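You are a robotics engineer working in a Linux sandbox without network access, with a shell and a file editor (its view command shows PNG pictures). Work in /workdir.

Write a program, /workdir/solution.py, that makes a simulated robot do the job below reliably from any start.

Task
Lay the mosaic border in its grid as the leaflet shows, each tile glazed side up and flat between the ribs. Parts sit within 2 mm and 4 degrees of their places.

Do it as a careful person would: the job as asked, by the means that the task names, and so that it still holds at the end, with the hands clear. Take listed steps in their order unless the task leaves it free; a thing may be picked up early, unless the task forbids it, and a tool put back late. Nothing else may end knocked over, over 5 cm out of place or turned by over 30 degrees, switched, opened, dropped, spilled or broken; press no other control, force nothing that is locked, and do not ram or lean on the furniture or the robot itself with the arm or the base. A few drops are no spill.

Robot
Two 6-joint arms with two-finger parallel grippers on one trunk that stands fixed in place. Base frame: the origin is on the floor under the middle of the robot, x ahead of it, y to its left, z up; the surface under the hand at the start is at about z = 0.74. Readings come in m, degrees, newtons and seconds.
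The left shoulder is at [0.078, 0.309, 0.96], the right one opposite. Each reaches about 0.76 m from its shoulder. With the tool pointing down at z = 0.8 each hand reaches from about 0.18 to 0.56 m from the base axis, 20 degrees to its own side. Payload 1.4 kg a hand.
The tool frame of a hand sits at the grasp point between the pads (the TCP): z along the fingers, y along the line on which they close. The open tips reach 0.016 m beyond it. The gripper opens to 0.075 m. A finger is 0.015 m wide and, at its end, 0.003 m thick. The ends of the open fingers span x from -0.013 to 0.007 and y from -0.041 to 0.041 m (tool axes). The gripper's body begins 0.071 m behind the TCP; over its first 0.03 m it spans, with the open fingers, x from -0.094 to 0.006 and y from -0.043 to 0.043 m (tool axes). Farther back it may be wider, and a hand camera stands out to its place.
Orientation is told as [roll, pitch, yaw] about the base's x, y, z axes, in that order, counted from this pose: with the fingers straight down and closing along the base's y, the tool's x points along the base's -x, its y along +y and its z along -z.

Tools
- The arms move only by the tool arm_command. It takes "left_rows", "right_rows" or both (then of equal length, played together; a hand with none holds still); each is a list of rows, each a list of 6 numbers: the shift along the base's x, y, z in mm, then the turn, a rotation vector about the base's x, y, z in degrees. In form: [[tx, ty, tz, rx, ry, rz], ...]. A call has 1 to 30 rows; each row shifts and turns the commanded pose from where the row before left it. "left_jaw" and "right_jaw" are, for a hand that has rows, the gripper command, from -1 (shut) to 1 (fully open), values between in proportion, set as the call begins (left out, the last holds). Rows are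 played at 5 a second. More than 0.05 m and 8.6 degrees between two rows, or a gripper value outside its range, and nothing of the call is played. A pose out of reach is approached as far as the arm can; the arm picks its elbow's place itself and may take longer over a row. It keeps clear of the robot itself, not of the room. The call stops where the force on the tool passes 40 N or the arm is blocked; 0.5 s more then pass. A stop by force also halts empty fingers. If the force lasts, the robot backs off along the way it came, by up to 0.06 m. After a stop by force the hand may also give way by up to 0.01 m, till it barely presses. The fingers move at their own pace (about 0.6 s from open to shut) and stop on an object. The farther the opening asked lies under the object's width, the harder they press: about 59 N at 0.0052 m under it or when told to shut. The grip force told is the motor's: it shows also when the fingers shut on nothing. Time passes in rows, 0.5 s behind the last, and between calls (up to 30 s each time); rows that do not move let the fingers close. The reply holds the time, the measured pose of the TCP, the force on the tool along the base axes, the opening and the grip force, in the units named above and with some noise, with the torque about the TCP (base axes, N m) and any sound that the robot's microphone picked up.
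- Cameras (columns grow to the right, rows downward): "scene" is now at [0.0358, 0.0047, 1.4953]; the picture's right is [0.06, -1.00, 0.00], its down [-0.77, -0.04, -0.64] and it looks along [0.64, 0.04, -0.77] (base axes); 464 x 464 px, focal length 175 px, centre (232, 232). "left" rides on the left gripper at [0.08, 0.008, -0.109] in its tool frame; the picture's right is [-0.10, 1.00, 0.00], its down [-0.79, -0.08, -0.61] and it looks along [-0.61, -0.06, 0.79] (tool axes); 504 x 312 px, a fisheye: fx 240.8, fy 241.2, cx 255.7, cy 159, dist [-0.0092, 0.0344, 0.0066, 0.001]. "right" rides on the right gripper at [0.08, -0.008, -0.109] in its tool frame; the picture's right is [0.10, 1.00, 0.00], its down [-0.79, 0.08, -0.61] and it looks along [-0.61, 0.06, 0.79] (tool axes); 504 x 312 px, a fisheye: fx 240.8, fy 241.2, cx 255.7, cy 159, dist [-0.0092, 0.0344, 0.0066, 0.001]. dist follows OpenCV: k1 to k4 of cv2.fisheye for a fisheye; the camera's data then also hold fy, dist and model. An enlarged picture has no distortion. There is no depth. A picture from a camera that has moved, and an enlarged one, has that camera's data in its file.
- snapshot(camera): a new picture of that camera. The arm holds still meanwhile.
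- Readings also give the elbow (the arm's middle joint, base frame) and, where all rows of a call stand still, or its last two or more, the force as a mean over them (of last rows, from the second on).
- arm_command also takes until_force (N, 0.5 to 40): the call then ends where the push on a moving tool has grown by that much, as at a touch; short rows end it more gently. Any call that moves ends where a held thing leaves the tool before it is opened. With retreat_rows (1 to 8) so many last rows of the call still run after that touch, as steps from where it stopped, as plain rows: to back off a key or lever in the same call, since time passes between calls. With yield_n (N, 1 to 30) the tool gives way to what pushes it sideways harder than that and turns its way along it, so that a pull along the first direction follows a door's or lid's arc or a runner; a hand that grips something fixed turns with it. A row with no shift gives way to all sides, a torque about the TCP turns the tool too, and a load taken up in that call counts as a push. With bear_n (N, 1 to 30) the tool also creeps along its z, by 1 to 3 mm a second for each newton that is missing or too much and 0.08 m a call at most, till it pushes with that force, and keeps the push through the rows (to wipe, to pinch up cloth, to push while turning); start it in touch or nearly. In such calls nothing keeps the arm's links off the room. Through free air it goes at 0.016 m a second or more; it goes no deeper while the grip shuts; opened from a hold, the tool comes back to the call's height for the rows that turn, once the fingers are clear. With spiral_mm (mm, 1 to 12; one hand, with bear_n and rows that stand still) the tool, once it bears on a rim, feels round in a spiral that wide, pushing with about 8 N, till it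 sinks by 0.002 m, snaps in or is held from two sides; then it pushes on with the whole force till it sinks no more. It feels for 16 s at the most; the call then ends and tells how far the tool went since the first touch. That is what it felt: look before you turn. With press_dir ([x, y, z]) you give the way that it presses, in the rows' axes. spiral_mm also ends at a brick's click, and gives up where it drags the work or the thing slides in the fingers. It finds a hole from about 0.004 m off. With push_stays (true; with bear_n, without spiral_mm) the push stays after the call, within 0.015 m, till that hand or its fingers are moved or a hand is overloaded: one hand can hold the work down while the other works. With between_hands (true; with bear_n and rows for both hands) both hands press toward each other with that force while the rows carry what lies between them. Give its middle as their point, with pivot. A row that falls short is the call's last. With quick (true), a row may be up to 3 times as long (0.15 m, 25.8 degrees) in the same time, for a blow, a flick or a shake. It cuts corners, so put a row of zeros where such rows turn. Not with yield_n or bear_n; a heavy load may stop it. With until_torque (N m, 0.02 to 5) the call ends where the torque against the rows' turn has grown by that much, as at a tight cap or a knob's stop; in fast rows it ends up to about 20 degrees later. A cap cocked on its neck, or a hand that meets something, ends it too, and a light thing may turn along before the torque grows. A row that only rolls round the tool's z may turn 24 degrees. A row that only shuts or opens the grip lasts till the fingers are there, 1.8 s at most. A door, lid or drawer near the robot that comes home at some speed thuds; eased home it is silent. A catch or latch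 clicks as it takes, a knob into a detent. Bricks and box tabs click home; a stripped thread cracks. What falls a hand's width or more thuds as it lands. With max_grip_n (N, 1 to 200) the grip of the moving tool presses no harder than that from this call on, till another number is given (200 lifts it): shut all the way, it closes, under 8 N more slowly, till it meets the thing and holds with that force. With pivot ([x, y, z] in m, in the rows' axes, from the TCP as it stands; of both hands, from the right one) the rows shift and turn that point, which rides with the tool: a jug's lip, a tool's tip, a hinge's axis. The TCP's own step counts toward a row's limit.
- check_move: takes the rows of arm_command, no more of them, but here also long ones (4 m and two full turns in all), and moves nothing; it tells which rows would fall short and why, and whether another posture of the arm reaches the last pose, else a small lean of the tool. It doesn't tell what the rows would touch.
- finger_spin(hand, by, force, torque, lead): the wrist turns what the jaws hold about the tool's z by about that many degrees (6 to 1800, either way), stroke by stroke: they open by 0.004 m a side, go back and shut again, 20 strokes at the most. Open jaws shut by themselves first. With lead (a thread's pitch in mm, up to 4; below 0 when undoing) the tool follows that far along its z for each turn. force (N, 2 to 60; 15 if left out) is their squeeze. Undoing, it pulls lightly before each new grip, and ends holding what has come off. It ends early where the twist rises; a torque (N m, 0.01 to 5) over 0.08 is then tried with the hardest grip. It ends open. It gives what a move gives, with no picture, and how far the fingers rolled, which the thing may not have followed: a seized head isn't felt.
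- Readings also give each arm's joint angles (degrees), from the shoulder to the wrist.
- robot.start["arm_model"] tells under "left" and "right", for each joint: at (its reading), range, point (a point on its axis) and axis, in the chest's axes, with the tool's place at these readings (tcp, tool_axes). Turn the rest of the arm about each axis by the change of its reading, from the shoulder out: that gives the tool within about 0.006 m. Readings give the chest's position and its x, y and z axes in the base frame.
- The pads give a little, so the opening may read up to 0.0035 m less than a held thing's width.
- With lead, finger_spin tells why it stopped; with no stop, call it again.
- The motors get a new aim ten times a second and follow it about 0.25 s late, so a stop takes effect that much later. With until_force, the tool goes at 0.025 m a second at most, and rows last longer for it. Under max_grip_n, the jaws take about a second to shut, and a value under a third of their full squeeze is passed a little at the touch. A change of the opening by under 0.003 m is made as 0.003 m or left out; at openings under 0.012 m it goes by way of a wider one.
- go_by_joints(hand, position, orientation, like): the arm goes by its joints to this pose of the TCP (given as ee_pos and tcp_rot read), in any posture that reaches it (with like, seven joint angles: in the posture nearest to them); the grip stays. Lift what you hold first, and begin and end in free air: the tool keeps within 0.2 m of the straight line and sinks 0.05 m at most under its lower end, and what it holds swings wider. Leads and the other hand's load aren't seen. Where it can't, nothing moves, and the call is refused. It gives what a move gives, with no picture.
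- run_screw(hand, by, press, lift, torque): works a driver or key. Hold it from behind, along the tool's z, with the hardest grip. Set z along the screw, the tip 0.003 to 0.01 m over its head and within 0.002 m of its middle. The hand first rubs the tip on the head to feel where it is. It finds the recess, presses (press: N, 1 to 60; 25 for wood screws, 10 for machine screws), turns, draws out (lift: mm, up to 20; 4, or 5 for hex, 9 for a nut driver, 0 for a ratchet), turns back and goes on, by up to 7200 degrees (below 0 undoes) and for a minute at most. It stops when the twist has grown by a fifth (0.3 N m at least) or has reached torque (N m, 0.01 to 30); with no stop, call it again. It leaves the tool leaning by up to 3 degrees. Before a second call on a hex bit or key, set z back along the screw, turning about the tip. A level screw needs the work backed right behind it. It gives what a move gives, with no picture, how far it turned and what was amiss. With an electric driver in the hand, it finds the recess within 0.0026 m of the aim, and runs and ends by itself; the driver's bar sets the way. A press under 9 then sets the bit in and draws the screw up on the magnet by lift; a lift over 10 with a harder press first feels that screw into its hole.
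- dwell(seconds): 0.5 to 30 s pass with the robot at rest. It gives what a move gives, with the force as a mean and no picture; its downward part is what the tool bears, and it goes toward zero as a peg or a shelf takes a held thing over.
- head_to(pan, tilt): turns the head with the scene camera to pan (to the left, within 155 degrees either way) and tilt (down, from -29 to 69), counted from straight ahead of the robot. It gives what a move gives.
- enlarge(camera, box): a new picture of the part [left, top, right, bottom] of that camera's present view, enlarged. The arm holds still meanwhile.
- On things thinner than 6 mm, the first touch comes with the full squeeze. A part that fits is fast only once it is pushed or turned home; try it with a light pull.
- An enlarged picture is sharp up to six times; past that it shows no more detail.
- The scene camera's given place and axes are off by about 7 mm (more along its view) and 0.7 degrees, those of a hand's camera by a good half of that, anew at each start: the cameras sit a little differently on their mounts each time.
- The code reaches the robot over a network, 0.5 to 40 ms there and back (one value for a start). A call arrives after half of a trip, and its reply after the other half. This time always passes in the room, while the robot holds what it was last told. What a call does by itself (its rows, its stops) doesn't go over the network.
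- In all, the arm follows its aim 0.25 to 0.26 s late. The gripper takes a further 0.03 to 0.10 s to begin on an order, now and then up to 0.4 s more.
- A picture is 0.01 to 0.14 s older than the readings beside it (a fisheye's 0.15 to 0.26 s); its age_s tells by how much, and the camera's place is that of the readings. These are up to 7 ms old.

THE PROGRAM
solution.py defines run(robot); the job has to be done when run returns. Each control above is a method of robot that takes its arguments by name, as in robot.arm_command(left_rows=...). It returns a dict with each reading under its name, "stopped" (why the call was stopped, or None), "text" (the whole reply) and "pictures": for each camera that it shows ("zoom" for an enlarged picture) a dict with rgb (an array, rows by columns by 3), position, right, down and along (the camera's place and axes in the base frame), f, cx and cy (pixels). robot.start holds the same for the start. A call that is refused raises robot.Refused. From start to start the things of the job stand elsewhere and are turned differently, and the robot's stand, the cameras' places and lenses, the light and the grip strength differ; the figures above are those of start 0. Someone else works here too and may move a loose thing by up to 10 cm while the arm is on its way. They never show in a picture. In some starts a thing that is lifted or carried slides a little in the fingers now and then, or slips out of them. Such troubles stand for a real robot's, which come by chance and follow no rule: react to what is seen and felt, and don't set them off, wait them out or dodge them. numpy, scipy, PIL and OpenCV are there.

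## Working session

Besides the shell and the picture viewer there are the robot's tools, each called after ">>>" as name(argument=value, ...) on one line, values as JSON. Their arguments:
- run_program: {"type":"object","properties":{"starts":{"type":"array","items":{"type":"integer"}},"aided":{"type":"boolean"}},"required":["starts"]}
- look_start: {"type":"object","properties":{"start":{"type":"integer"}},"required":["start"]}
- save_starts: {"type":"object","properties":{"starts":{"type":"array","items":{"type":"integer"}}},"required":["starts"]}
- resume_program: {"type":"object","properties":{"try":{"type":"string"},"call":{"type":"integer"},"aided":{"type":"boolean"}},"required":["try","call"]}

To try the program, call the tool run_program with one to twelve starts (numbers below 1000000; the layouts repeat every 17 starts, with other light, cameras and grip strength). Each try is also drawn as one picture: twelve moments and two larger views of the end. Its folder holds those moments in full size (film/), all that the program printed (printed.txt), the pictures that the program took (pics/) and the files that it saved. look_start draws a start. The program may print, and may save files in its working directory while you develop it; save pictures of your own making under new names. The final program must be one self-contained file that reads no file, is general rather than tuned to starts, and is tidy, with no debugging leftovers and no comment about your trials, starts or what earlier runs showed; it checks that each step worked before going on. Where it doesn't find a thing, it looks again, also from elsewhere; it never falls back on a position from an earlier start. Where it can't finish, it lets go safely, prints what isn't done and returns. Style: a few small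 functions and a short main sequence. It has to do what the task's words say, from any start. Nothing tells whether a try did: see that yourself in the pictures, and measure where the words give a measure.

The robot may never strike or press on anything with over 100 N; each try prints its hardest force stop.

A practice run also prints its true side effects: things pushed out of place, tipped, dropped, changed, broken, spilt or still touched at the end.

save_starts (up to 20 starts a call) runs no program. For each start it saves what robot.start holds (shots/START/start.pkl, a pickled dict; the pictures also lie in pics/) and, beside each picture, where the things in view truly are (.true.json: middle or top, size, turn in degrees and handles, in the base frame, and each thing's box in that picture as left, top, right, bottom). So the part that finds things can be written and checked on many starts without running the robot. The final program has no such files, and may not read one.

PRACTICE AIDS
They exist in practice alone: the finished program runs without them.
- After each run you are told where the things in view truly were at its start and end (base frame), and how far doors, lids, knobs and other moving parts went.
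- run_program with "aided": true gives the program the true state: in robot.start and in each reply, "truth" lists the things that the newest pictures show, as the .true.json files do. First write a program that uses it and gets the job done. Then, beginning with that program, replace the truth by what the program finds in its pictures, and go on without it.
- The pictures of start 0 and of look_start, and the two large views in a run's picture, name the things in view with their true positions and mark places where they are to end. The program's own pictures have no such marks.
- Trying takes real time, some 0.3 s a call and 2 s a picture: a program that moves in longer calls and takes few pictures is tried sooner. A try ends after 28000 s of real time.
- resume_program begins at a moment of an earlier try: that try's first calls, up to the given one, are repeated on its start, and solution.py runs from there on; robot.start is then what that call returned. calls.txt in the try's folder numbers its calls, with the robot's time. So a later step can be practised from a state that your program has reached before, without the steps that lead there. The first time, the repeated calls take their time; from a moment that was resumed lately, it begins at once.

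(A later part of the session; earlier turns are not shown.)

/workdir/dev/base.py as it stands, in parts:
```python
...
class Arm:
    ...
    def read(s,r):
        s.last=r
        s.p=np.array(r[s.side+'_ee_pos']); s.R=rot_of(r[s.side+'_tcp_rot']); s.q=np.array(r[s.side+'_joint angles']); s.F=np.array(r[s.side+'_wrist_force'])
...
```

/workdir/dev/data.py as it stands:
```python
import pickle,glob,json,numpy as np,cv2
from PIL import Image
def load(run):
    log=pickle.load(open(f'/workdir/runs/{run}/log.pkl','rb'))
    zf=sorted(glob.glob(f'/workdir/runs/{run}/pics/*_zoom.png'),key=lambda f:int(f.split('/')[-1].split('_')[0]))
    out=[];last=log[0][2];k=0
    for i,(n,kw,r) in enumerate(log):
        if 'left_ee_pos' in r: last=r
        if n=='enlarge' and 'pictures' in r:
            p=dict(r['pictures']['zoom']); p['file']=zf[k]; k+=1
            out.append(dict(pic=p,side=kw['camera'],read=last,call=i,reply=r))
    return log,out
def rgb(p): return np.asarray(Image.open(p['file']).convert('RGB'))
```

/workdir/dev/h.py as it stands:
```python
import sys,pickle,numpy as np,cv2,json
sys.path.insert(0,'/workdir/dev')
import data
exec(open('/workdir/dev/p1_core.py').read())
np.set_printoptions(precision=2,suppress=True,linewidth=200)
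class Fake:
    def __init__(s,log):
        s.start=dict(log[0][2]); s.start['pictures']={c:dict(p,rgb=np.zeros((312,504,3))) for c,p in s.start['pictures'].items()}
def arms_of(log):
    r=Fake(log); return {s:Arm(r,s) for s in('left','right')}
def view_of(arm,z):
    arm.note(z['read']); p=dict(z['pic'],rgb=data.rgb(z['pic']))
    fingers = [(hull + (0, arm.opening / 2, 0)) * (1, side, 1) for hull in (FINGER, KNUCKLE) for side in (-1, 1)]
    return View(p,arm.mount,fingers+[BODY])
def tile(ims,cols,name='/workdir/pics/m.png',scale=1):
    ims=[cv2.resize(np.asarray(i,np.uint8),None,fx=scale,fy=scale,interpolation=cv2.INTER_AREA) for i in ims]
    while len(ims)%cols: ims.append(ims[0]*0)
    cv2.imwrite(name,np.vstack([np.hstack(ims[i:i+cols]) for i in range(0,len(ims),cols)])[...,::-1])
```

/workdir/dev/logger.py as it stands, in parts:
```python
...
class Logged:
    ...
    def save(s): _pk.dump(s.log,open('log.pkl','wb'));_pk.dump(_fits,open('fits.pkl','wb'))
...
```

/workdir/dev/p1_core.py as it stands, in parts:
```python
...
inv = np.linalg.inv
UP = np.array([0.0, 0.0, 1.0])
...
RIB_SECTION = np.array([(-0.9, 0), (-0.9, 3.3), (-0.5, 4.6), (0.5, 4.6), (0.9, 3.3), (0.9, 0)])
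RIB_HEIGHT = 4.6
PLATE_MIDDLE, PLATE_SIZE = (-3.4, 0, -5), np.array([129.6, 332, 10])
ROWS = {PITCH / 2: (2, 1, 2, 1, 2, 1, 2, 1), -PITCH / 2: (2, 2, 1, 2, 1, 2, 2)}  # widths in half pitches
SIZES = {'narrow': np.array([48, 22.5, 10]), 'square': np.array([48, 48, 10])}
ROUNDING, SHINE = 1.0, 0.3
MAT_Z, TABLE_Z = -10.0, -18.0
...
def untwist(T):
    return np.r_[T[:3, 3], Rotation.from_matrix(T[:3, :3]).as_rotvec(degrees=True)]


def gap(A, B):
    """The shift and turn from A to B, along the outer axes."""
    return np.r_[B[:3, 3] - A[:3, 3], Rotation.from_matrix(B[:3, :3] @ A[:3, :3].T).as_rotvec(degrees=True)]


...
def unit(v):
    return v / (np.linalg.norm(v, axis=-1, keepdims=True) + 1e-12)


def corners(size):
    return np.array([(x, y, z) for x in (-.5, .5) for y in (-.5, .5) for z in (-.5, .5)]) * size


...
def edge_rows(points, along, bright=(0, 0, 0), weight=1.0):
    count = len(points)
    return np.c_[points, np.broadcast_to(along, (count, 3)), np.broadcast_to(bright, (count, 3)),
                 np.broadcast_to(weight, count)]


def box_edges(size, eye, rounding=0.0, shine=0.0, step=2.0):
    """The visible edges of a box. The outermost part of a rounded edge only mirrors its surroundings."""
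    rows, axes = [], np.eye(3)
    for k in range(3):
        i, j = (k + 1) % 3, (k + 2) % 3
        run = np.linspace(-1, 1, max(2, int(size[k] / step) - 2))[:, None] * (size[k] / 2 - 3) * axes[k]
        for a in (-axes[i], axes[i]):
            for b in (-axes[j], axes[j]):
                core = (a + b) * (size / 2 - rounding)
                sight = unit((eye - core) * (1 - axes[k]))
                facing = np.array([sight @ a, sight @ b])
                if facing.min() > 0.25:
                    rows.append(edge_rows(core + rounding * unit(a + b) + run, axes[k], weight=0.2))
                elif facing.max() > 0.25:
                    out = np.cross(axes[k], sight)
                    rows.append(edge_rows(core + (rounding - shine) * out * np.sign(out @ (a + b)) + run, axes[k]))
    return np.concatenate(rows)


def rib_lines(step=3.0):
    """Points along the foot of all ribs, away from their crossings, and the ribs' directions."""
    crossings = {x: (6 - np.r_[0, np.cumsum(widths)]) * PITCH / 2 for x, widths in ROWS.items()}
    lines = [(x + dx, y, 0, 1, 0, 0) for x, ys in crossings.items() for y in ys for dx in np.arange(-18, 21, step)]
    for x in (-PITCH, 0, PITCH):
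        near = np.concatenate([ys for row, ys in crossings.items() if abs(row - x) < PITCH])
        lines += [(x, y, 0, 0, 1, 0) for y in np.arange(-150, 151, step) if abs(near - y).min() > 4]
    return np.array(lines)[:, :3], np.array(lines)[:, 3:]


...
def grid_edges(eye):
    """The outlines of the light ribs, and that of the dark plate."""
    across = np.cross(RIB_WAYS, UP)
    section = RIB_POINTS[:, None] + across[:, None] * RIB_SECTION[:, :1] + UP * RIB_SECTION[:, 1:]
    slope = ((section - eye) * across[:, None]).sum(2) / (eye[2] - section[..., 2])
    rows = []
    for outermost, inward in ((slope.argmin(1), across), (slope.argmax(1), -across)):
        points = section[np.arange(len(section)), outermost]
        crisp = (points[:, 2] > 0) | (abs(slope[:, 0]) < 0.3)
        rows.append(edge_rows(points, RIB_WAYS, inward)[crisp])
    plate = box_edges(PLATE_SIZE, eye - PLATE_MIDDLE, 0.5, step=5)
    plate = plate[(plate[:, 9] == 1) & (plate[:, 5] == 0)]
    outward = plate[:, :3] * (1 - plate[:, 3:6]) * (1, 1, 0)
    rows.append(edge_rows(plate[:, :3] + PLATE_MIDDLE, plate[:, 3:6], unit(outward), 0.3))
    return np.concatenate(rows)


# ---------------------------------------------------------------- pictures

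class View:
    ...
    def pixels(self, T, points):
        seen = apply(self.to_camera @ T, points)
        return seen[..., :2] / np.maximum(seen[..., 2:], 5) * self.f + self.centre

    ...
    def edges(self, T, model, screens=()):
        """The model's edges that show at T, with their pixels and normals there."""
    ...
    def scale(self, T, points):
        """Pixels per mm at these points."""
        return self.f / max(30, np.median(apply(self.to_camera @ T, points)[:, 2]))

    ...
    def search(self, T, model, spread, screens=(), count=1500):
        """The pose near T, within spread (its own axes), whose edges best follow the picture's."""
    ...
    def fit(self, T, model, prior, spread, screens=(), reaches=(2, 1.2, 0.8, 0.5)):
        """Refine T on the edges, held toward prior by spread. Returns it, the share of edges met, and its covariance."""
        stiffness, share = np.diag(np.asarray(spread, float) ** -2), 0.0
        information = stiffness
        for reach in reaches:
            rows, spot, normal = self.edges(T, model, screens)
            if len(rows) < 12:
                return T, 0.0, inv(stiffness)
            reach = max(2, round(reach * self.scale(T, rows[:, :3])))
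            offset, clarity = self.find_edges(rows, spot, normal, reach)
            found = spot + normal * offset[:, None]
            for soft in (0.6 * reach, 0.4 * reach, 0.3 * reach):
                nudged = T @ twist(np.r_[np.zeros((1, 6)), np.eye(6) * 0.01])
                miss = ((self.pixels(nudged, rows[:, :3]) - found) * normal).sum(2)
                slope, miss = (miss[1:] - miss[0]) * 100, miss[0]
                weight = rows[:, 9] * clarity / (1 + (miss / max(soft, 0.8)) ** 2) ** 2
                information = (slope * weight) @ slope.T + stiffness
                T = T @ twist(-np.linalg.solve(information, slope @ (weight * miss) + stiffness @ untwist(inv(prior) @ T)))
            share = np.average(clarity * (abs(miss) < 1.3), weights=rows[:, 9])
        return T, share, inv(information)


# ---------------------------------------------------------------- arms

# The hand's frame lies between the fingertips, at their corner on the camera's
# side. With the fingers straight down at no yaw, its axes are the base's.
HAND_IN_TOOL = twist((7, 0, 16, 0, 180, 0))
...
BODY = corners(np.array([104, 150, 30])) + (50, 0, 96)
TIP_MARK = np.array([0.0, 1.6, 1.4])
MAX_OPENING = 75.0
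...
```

View /workdir/pics/m.png

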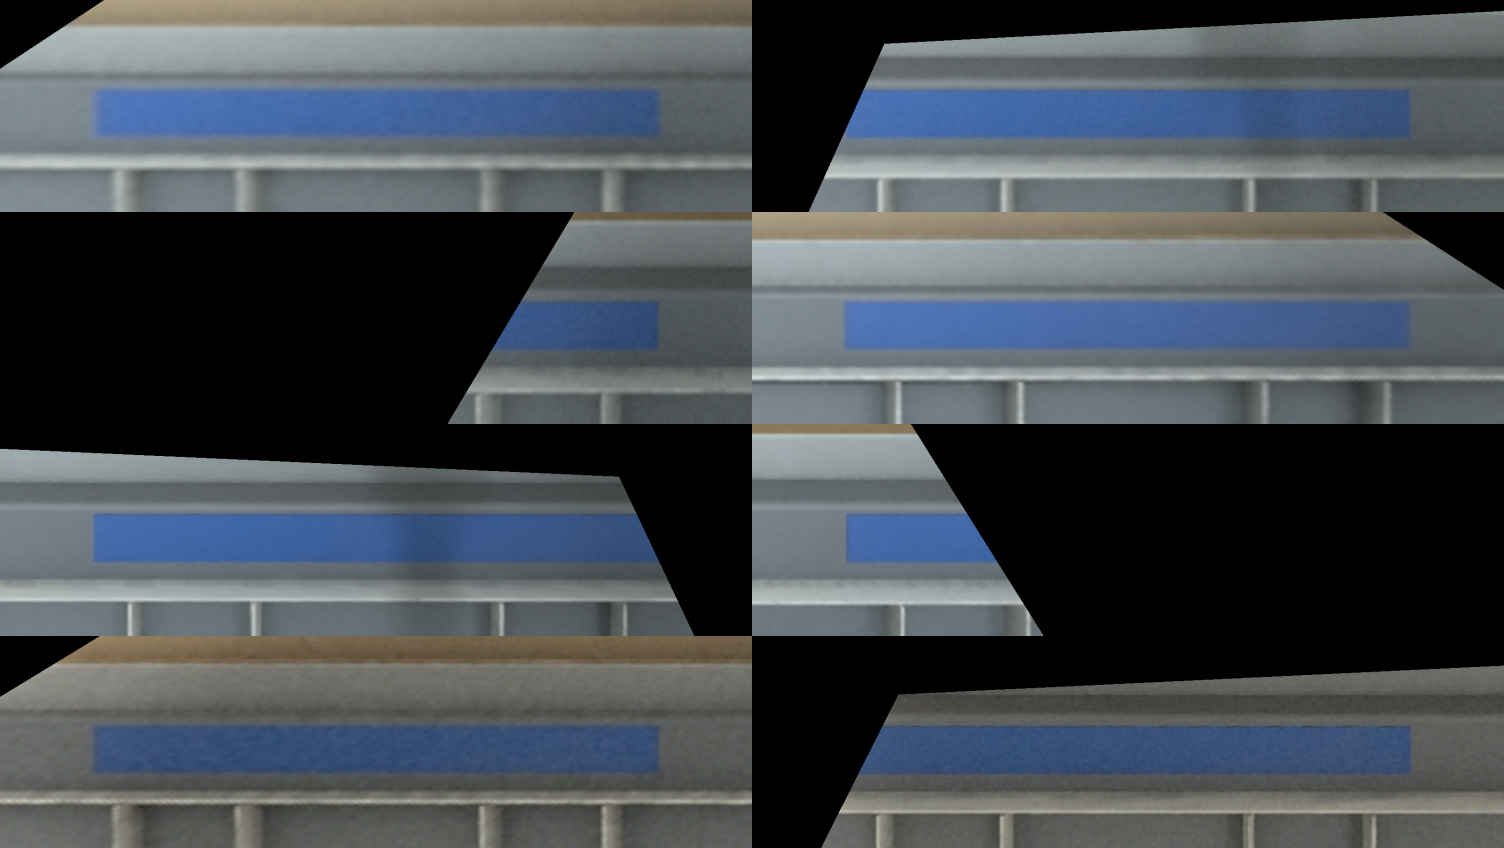

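```bash
cd /workdir; python3 - <<'EOF'
from PIL import Image
import glob
ims=[Image.open(sorted(glob.glob(f'runs/005_start{s}/pics/*_zoom.png'))[-1]).rotate(180) for s in(1,4)]
im=Image.new('RGB',(1008,504));[im.paste(i,(504*k,0)) for k,i in enumerate(ims)];im.resize((1512,756),Image.LANCZOS).save('pics/m.png')
EOF
```

```text
(no output)
```

View /workdir/pics/m.png

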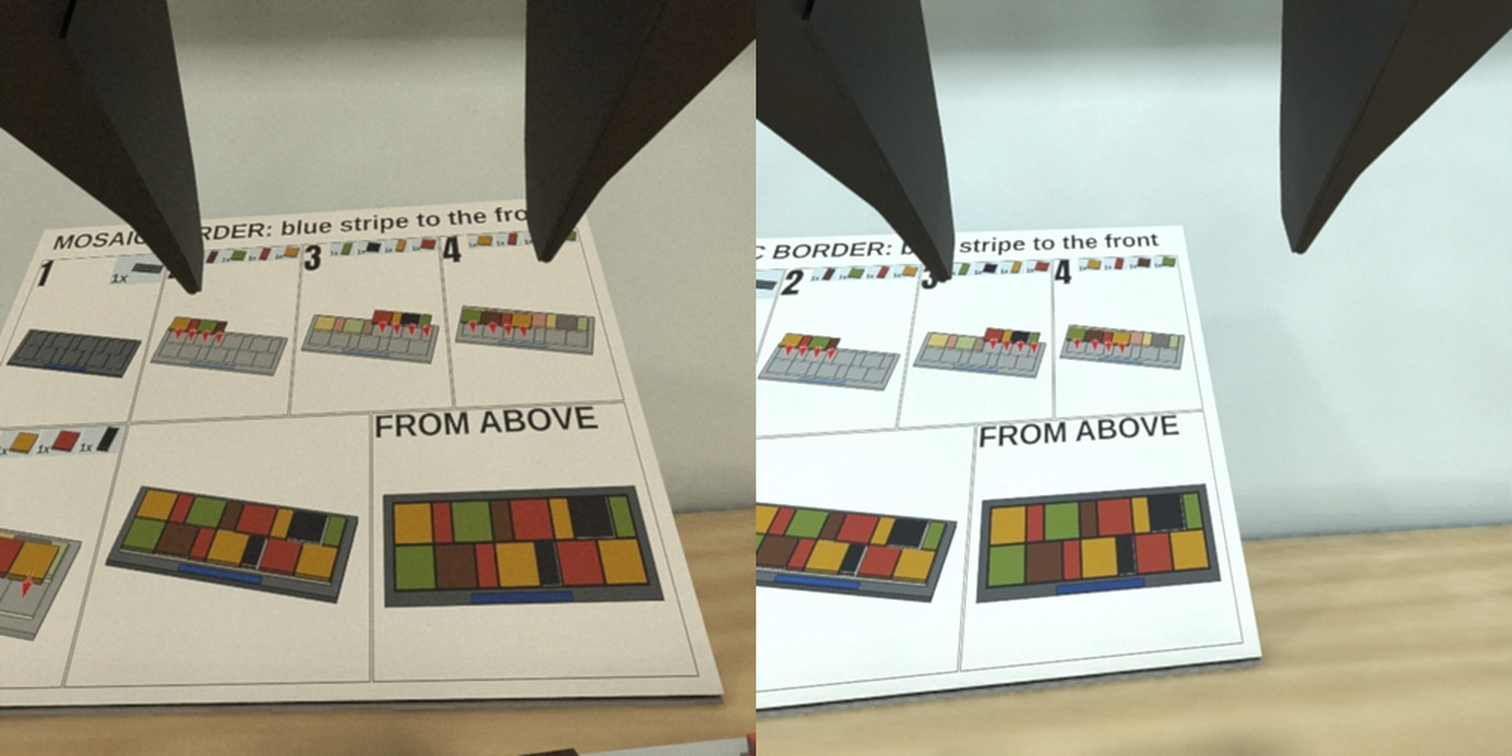

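```bash
cd /workdir/dev && python3 - <<'EOF'
s=open('p1_core.py').read()
old=s[s.index('def box_edges'):s.index('def rib_lines')]
new='''def box_edges(size, eye, step=2.0):
    """The outline of a dark box with a light underside, and the gleam along its near upper edges."""
    rows, axes = [], np.eye(3)
    for k in range(3):
        i, j = (k + 1) % 3, (k + 2) % 3
        run = np.linspace(-1, 1, max(2, int(size[k] / step) - 2))[:, None] * (size[k] / 2 - 3) * axes[k]
        for a in (-axes[i], axes[i]):
            for b in (-axes[j], axes[j]):
                core = (a + b) * (size / 2 - ROUNDING)
                sight = unit((eye - core) * (1 - axes[k]))
                out = np.cross(axes[k], sight)
                facing = sorted((sight @ a, sight @ b))
                if facing[0] > 0.25 and core[2] > 0:
                    gleam = core + ROUNDING * unit(sight + 0.6 * UP) + run
                    rows += [edge_rows(gleam + 0.35 * way, axes[k], -way, 0.25) for way in (out, -out)]
                elif facing[0] <= 0.25 < facing[1]:
                    out = out * np.sign(out @ (a + b))
                    rows.append(edge_rows(core + OUTLINE * out + run, axes[k], out * (core[2] < 0)))
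    return np.concatenate(rows)


'''
s=s.replace(old,new)
s=s.replace("ROUNDING, SHINE = 1.0, 0.3","ROUNDING, OUTLINE = 1.0, 0.7  # the edges' radius, and how much of it shows the glaze's colour")
s=s.replace("RIB_HEIGHT = 4.6\n","RIB_HEIGHT = 4.6\nSTRIPE_MIDDLE, STRIPE_SIZE = np.array([-61, 0, 0.2]), np.array([10, 120, 0])\n")
old=s[s.index('    plate = box_edges(PLATE_SIZE'):s.index('# ---------------------------------------------------------------- pictures')]
new='''    plate = box_edges(PLATE_SIZE + 0.6, eye - PLATE_MIDDLE, step=5)
    plate = plate[(plate[:, 9] == 1) & (plate[:, 5] == 0)]
    outward = plate[:, :3] * (1 - plate[:, 3:6]) * (1, 1, 0)
    rows.append(edge_rows(plate[:, :3] + PLATE_MIDDLE, plate[:, 3:6], unit(outward), 0.3))
    for along, across, count, weight in (((0, 1, 0), (1, 0, 0), 30, 1), ((1, 0, 0), (0, 1, 0), 5, 3)):
        run = np.linspace(-0.35, 0.35, count)[:, None] * along
        rows += [edge_rows(STRIPE_MIDDLE + STRIPE_SIZE * (run + np.multiply(across, side)), along, weight=weight)
                 for side in (-0.5, 0.5)]
    return np.concatenate(rows)


'''
s=s.replace(old,new).replace('"""The outlines of the light ribs, and that of the dark plate."""','"""The outlines of the light ribs, of the dark plate and of its stripe."""')
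s=s.replace("TIP_MARK = np.array([0.0, 1.6, 1.4])","TIP_MARK = np.array([0.0, 1.6, 1.55])")
s=s.replace("weight = rows[:, 9] * clarity / (1","weight = 0.5 * rows[:, 9] * clarity / (1")
s=s.replace('''        return T, share, inv(information)
''','''        return T, share, inv(information)

    def locate(self, model, prior, spread, screens=()):
        """The best pose within spread of prior, and the share of its edges that are met."""
        starts = (prior, self.search(prior, model, spread, screens))
        return max((self.fit(start, model, prior, spread, screens)[:2] for start in starts), key=lambda fit: fit[1])
''')
open('p1_core.py','w').write(s)
EOF
cat > t15.py <<'EOF'
from h import *
run=sys.argv[1];log,zs=data.load(run);fits=pickle.load(open(f'/workdir/runs/{run}/fits.pkl','rb'));byc={z['call']:z for z in zs}
A=arms_of(log)
def V(f):
    z=byc[f['call']];a=A[z['side']];a.mount=inv(f['to_camera']);return view_of(a,z)
mode=sys.argv[2]
for f in fits:
    sp=list(f['spread']);size=f['size'];model=(lambda eye:box_edges(size,eye)) if size is not None else grid_edges
    if mode=='laid' and sp==[2,2,2,3,3,2]:
        g=[q for q in fits if q['call']==f['call']][0];v=V(f)
        Tg,sg=v.locate(grid_edges,g['prior'],g['spread'],g['screens'])
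        P=Tg@inv(g['T'])@f['prior'];sc=[(Tg@inv(g['T'])@b,s) for b,s in f['screens']]
        T,s=v.locate(model,P,sp,sc);T0,s0=v.locate(model,P,[1,1,.05,.1,.1,1],sc)
        print(f['call'],size[1],'grid',untwist(inv(g['T'])@Tg)[:3],round(g['share'],2),round(sg,2),'free',untwist(inv(P)@T),round(s,2),'seated',untwist(inv(P)@T0)[[0,1,5]],round(s0,2))
    if mode=='held' and sp==[2,2,2,2,2,2]:
        v=V(f);T,s=v.locate(model,f['prior'],[2,.5,2,.5,3,.7]);c=corners(size)
        print(f['call'],size[1],untwist(inv(f['prior'])@T),round(s,2),'shift %.2f'%(np.linalg.norm(v.pixels(T,c)-v.pixels(f['prior'],c),axis=1).max()/v.scale(T,c)))
    if mode=='grid' and size is None and f['call']>45:
        v=V(f);T,s=v.locate(model,f['prior'],sp,f['screens'])
        print(f['call'],gap(inv(f['prior']),inv(f['T'])),round(f['share'],2),gap(inv(f['prior']),inv(T)),round(s,2))
EOF
python3 t15.py 012_start0 laid; python3 t15.py 012_start0 held | awk 'NR%3==0'; python3 t15.py 012_start0 grid | tail -45
```

```text
62 48 grid [ 0.02  0.01 -0.04] 0.68 0.72 free [-1.85  0.37  2.75 -0.47  1.22 -0.08] 0.75 seated [-0.02 -0.2  -0.11] 0.64
82 22.5 grid [ 0.05  0.03 -0.02] 0.7 0.69 free [-0.26  0.56  1.03 -0.4  -0.06 -0.09] 0.48 seated [ 0.37 -0.64 -0.01] 0.39
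114 48 grid [ 0.05  0.   -0.07] 0.72 0.7 free [-0.37 -0.04  0.48 -0.1  -0.09  0.08] 0.83 seated [ 0.01 -0.05 -0.  ] 0.59
137 22.5 grid [ 0. -0. -0.] 0.83 0.83 free [-0.56 -0.39  1.08 -0.03 -0.1  -0.32] 0.65 seated [ 0.18 -0.16 -0.14] 0.54
159 48 grid [ 0.06  0.02 -0.1 ] 0.63 0.59 free [-0.19 -0.47  0.77  0.   -0.19 -0.01] 0.88 seated [ 0.28 -0.37 -0.21] 0.58
183 22.5 grid [ 0.08  0.01 -0.16] 0.72 0.72 free [-0.24 -0.2   0.71 -0.16 -0.24 -0.12] 0.53 seated [ 0.2  -0.04  0.02] 0.59
207 48 grid [-1.07  0.14  0.06] 0.33 0.57 free [-1.05 -0.39  1.43  0.11  0.51 -0.05] 0.85 seated [-0.12 -0.56  0.21] 0.61
231 22.5 grid [-0.35 -0.08  0.34] 0.7 0.69 free [-0.53 -0.69  0.33  0.69 -0.21  1.12] 0.42 seated [-0.16  0.22 -0.47] 0.66
254 48 grid [-0.03  0.08  0.2 ] 0.8 0.67 free [-1.45 -0.03  2.03 -0.28  0.09 -0.29] 0.78 seated [ 0.64 -0.48 -0.11] 0.51
279 48 grid [ 0.03 -0.01 -0.02] 0.61 0.66 free [-1.79 -0.38  2.98  0.56  0.08  0.28] 0.78 seated [ 0.12  0.46 -0.05] 0.42
304 22.5 grid [-0.21  0.25  0.33] 0.65 0.65 free [ 0.16  0.22  0.45 -0.28 -1.34 -0.6 ] 0.52 seated [-0.04  0.26 -0.42] 0.42
329 48 grid [-1.8   0.97  2.85] 0.63 0.73 free [-0.83 -0.5   0.87  0.1  -0.81 -0.  ] 0.89 seated [ 0.34 -0.52 -0.11] 0.57
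354 22.5 grid [ 0.09  0.   -0.13] 0.59 0.53 free [-1.06  0.49  1.56 -0.35 -0.57 -0.13] 0.66 seated [ 0.67  0.56 -0.15] 0.46
382 48 grid [-0.04  0.06  0.05] 0.56 0.54 free [ 0.26  0.23  0.29  0.12 -0.98 -0.09] 0.7 seated [ 0.96  0.22 -0.06] 0.71
411 48 grid [-0.8  -0.08  0.54] 0.43 0.73 free [ 0.01 -0.38  0.92  0.13 -0.62  0.19] 0.86 seated [ 0.4  -0.41 -0.01] 0.41
57 48 [-0.36  0.1   0.89 -0.09  0.87 -0.01] 0.61 shift 0.57
77 22.5 [-0.14 -0.01  0.54  0.01  0.4  -0.04] 0.65 shift 0.35
97 48 [-0.5   0.28  0.88 -0.01  1.45 -0.11] 0.72 shift 0.86
103 48 [ 0.39 -0.16 -0.3  -0.04  0.34 -0.05] 0.7 shift 0.41
109 48 [ 0.18 -0.05  0.01  0.    0.54  0.03] 0.69 shift 0.39
130 22.5 [-0.2  -0.07  0.51 -0.03  0.34  0.06] 0.7 shift 0.34
149 48 [ 0.01 -0.01 -0.09  0.    0.41  0.05] 0.66 shift 0.19
156 48 [ 0.39 -0.24 -0.32 -0.02  0.02  0.02] 0.71 shift 0.48
176 22.5 [ 0.02 -0.08  0.15 -0.    0.67  0.1 ] 0.75 shift 0.39
195 48 [-0.07  0.    0.12 -0.03  0.41  0.07] 0.81 shift 0.19
202 48 [ 0.99 -0.2  -1.3   0.   -0.91  0.14] 0.8 shift 0.86
224 22.5 [ 0.17  0.17  0.7  -0.03 -2.12 -0.1 ] 0.9 shift 1.36
244 48 [-0.18 -0.01  0.14  0.08  0.76 -0.16] 0.76 shift 0.38
251 48 [ 0.73 -0.03 -0.76  0.09  0.31 -0.11] 0.62 shift 0.33
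272 48 [-0.85 -0.15  0.77  0.06  1.26 -0.06] 0.61 shift 0.52
292 22.5 [ 0.12  0.   -0.26  0.01  0.04 -0.01] 0.78 shift 0.11
299 22.5 [ 0.59 -0.04 -0.63  0.04  0.05 -0.03] 0.78 shift 0.25
320 48 [ 0.11 -0.27 -0.29  0.05  0.88  0.01] 0.77 shift 0.50
326 48 [-0.07 -0.17 -0.14  0.1   1.11  0.06] 0.73 shift 0.53
349 22.5 [ 0.03 -0.05  0.08  0.03  0.47 -0.03] 0.56 shift 0.31
369 48 [ 0.41 -0.04 -0.05 -0.01 -0.64 -0.03] 0.59 shift 0.39
375 48 [ 0.78 -0.05 -0.32 -0.01 -0.91 -0.01] 0.59 shift 0.47
395 48 [-0.21 -0.05  0.42  0.03 -0.46 -0.12] 0.78 shift 0.39
402 48 [-0.68  0.03  0.86  0.09 -0.34  0.07] 0.77 shift 0.53
408 48 [-0.71  0.06  0.88  0.08 -0.33  0.07] 0.83 shift 0.54
200 [ 0.23 -2.04 -0.28 -0.32  0.04 -0.31] 0.66 [ 0.2  -2.12 -0.25 -0.06  0.02 -0.18] 0.68
202 [-0.06 -1.61 -0.12 -0.36  0.05 -0.36] 0.67 [-0.09 -1.7  -0.11 -0.04  0.01 -0.2 ] 0.68
204 [ 0.12 -1.96 -0.32 -0.29  0.14 -0.32] 0.68 [ 0.08 -2.03 -0.27 -0.02  0.04 -0.17] 0.73
207 [-0.99 -2.08 -1.   -0.17 -0.23 -0.13] 0.33 [ 0.11 -2.35 -1.5  -0.    0.16 -0.23] 0.57
224 [ 0.36 -1.    1.24  0.04 -0.01 -0.13] 0.73 [ 0.42 -0.97  1.21 -0.01  0.01 -0.14] 0.72
226 [ 0.41 -1.76  0.95  0.15  0.14 -0.02] 0.81 [ 0.41 -1.75  1.03  0.06  0.08 -0.04] 0.75
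228 [ 0.52 -1.34  0.93  0.11  0.11 -0.01] 0.76 [ 0.49 -1.35  0.99  0.04  0.11 -0.03] 0.76
231 [ 0.43 -1.56  0.33  0.15  0.25  0.02] 0.7 [ 0.47 -1.47  0.26  0.07  0.09 -0.07] 0.69
247 [0.88 0.91 1.82 0.1  0.17 0.15] 0.71 [1.21 0.61 1.32 0.02 0.16 0.1 ] 0.73
249 [1.08 1.41 1.44 0.09 0.22 0.08] 0.76 [1.07 1.3  1.4  0.1  0.27 0.12] 0.82
251 [0.92 0.99 1.55 0.11 0.2  0.12] 0.8 [1.32 0.6  1.   0.03 0.16 0.07] 0.74
254 [ 1.41  1.28 -0.35 -0.24 -0.01 -0.13] 0.8 [1.17 0.98 0.08 0.01 0.1  0.01] 0.67
270 [-0.   -3.11 -1.72 -0.11  0.06 -0.13] 0.69 [-0.03 -3.13 -1.7  -0.07  0.03 -0.12] 0.65
272 [-0.55 -2.76 -1.78 -0.1   0.02 -0.05] 0.68 [-0.57 -2.75 -1.76 -0.08  0.01 -0.07] 0.63
274 [-0.4  -2.46 -1.6  -0.2   0.12 -0.15] 0.66 [-0.32 -2.54 -1.72 -0.12  0.09 -0.11] 0.53
276 [-0.05 -2.64 -1.8  -0.11  0.12 -0.14] 0.67 [-0.43 -2.54 -1.3   0.12  0.12  0.04] 0.64
279 [-0.35 -3.04 -2.58 -0.2   0.09 -0.14] 0.61 [-0.44 -3.07 -2.49 -0.14  0.05 -0.11] 0.66
295 [ 1.16  1.47 -0.66  0.05 -0.03  0.05] 0.61 [ 1.02  1.56 -0.45  0.1   0.    0.09] 0.81
297 [ 1.19  0.37 -0.3  -0.01  0.12 -0.  ] 0.6 [ 1.29  1.86 -0.52  0.08  0.    0.08] 0.7
299 [ 0.83  0.36 -0.25 -0.03  0.11 -0.06] 0.61 [ 0.97  1.7  -0.51  0.11 -0.04  0.04] 0.72
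301 [ 1.03  0.48 -0.31 -0.06  0.12 -0.03] 0.58 [ 1.14  1.92 -0.56  0.03  0.01  0.05] 0.76
304 [ 0.68  2.1  -1.13  0.17  0.14  0.1 ] 0.65 [ 0.81  1.9  -1.59  0.1  -0.01  0.08] 0.65
320 [-2.24 -1.15  2.59 -0.1  -0.04 -0.08] 0.87 [ 0.05 -2.42 -1.02 -0.05 -0.17 -0.06] 0.74
322 [-2.19 -1.18  1.89  0.04  0.03 -0.05] 0.9 [-0.13 -2.23 -0.99 -0.07 -0.15 -0.14] 0.74
324 [-1.92 -1.35  1.92  0.06 -0.01 -0.04] 0.88 [ 0.16 -2.42 -1.01 -0.08 -0.19 -0.14] 0.79
326 [-1.73 -1.83  1.84  0.05  0.02 -0.03] 0.92 [ 0.33 -2.87 -1.   -0.06 -0.19 -0.13] 0.76
329 [-2.12 -1.31  1.05 -0.03  0.02 -0.01] 0.63 [-0.44 -2.23 -1.89 -0.07 -0.17 -0.07] 0.73
347 [ 0.6   1.92 -1.47  0.21  0.14  0.04] 0.69 [ 0.59  1.84 -1.52  0.23  0.11  0.09] 0.67
349 [ 1.82  1.6  -2.58  0.24 -0.23  0.09] 0.64 [ 1.    2.25 -1.67  0.2   0.14  0.09] 0.61
351 [ 1.41  1.16 -2.7   0.32 -0.19  0.07] 0.7 [ 0.58  1.84 -1.78  0.24  0.16  0.03] 0.65
354 [ 0.2   2.04 -2.72  0.26  0.35 -0.06] 0.59 [ 0.07  1.99 -2.67  0.28  0.22  0.  ] 0.53
369 [ 0.51  2.38 -1.9   0.28  0.1   0.03] 0.61 [ 0.58  2.24 -2.01  0.31  0.03  0.09] 0.58
371 [ 2.06  1.67 -2.86  0.34 -0.08  0.12] 0.6 [ 1.12  2.55 -1.93  0.29  0.11  0.09] 0.65
373 [ 1.43  1.13 -2.89  0.35 -0.08 -0.02] 0.61 [ 0.48  1.94 -1.95  0.33  0.08  0.  ] 0.6
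375 [ 0.9   2.47 -2.01  0.32  0.19  0.02] 0.69 [ 0.99  2.34 -2.12  0.33  0.12  0.05] 0.65
377 [ 1.32  1.5  -3.53  0.33 -0.03 -0.01] 0.53 [ 0.43  2.31 -2.7   0.3   0.07  0.  ] 0.58
379 [ 1.59  1.28 -3.18  0.35 -0.08 -0.01] 0.67 [ 0.63  2.09 -2.21  0.34  0.03  0.02] 0.54
382 [ 0.19  1.92 -3.14  0.34  0.19  0.02] 0.56 [ 0.18  1.86 -3.22  0.32  0.07  0.04] 0.54
398 [-0.86 -1.15  2.44 -0.04  0.18 -0.23] 0.84 [ 0.33 -1.4   0.97  0.04  0.02 -0.13] 0.84
400 [-0.95 -1.89  2.45  0.02  0.11 -0.19] 0.85 [ 0.44 -2.22  0.99  0.06  0.04 -0.09] 0.67
402 [-1.1  -1.47  2.34 -0.01  0.09 -0.22] 0.83 [ 0.24 -1.72  0.93  0.04  0.03 -0.08] 0.68
404 [-0.94 -1.43  2.66 -0.03  0.08 -0.18] 0.86 [-0.46 -1.52  2.14 -0.01  0.08 -0.14] 0.8
406 [-1.   -1.26  2.33 -0.07  0.06 -0.09] 0.8 [ 0.32 -1.65  0.91  0.05  0.03 -0.09] 0.71
408 [-1.28 -0.69  2.59 -0.05  0.08 -0.05] 0.72 [ 0.08 -1.03  1.17  0.01  0.02 -0.04] 0.73
411 [-0.74 -1.36  1.09 -0.06  0.01 -0.07] 0.43 [ 0.34 -1.42  0.24  0.08  0.01  0.06] 0.73
```

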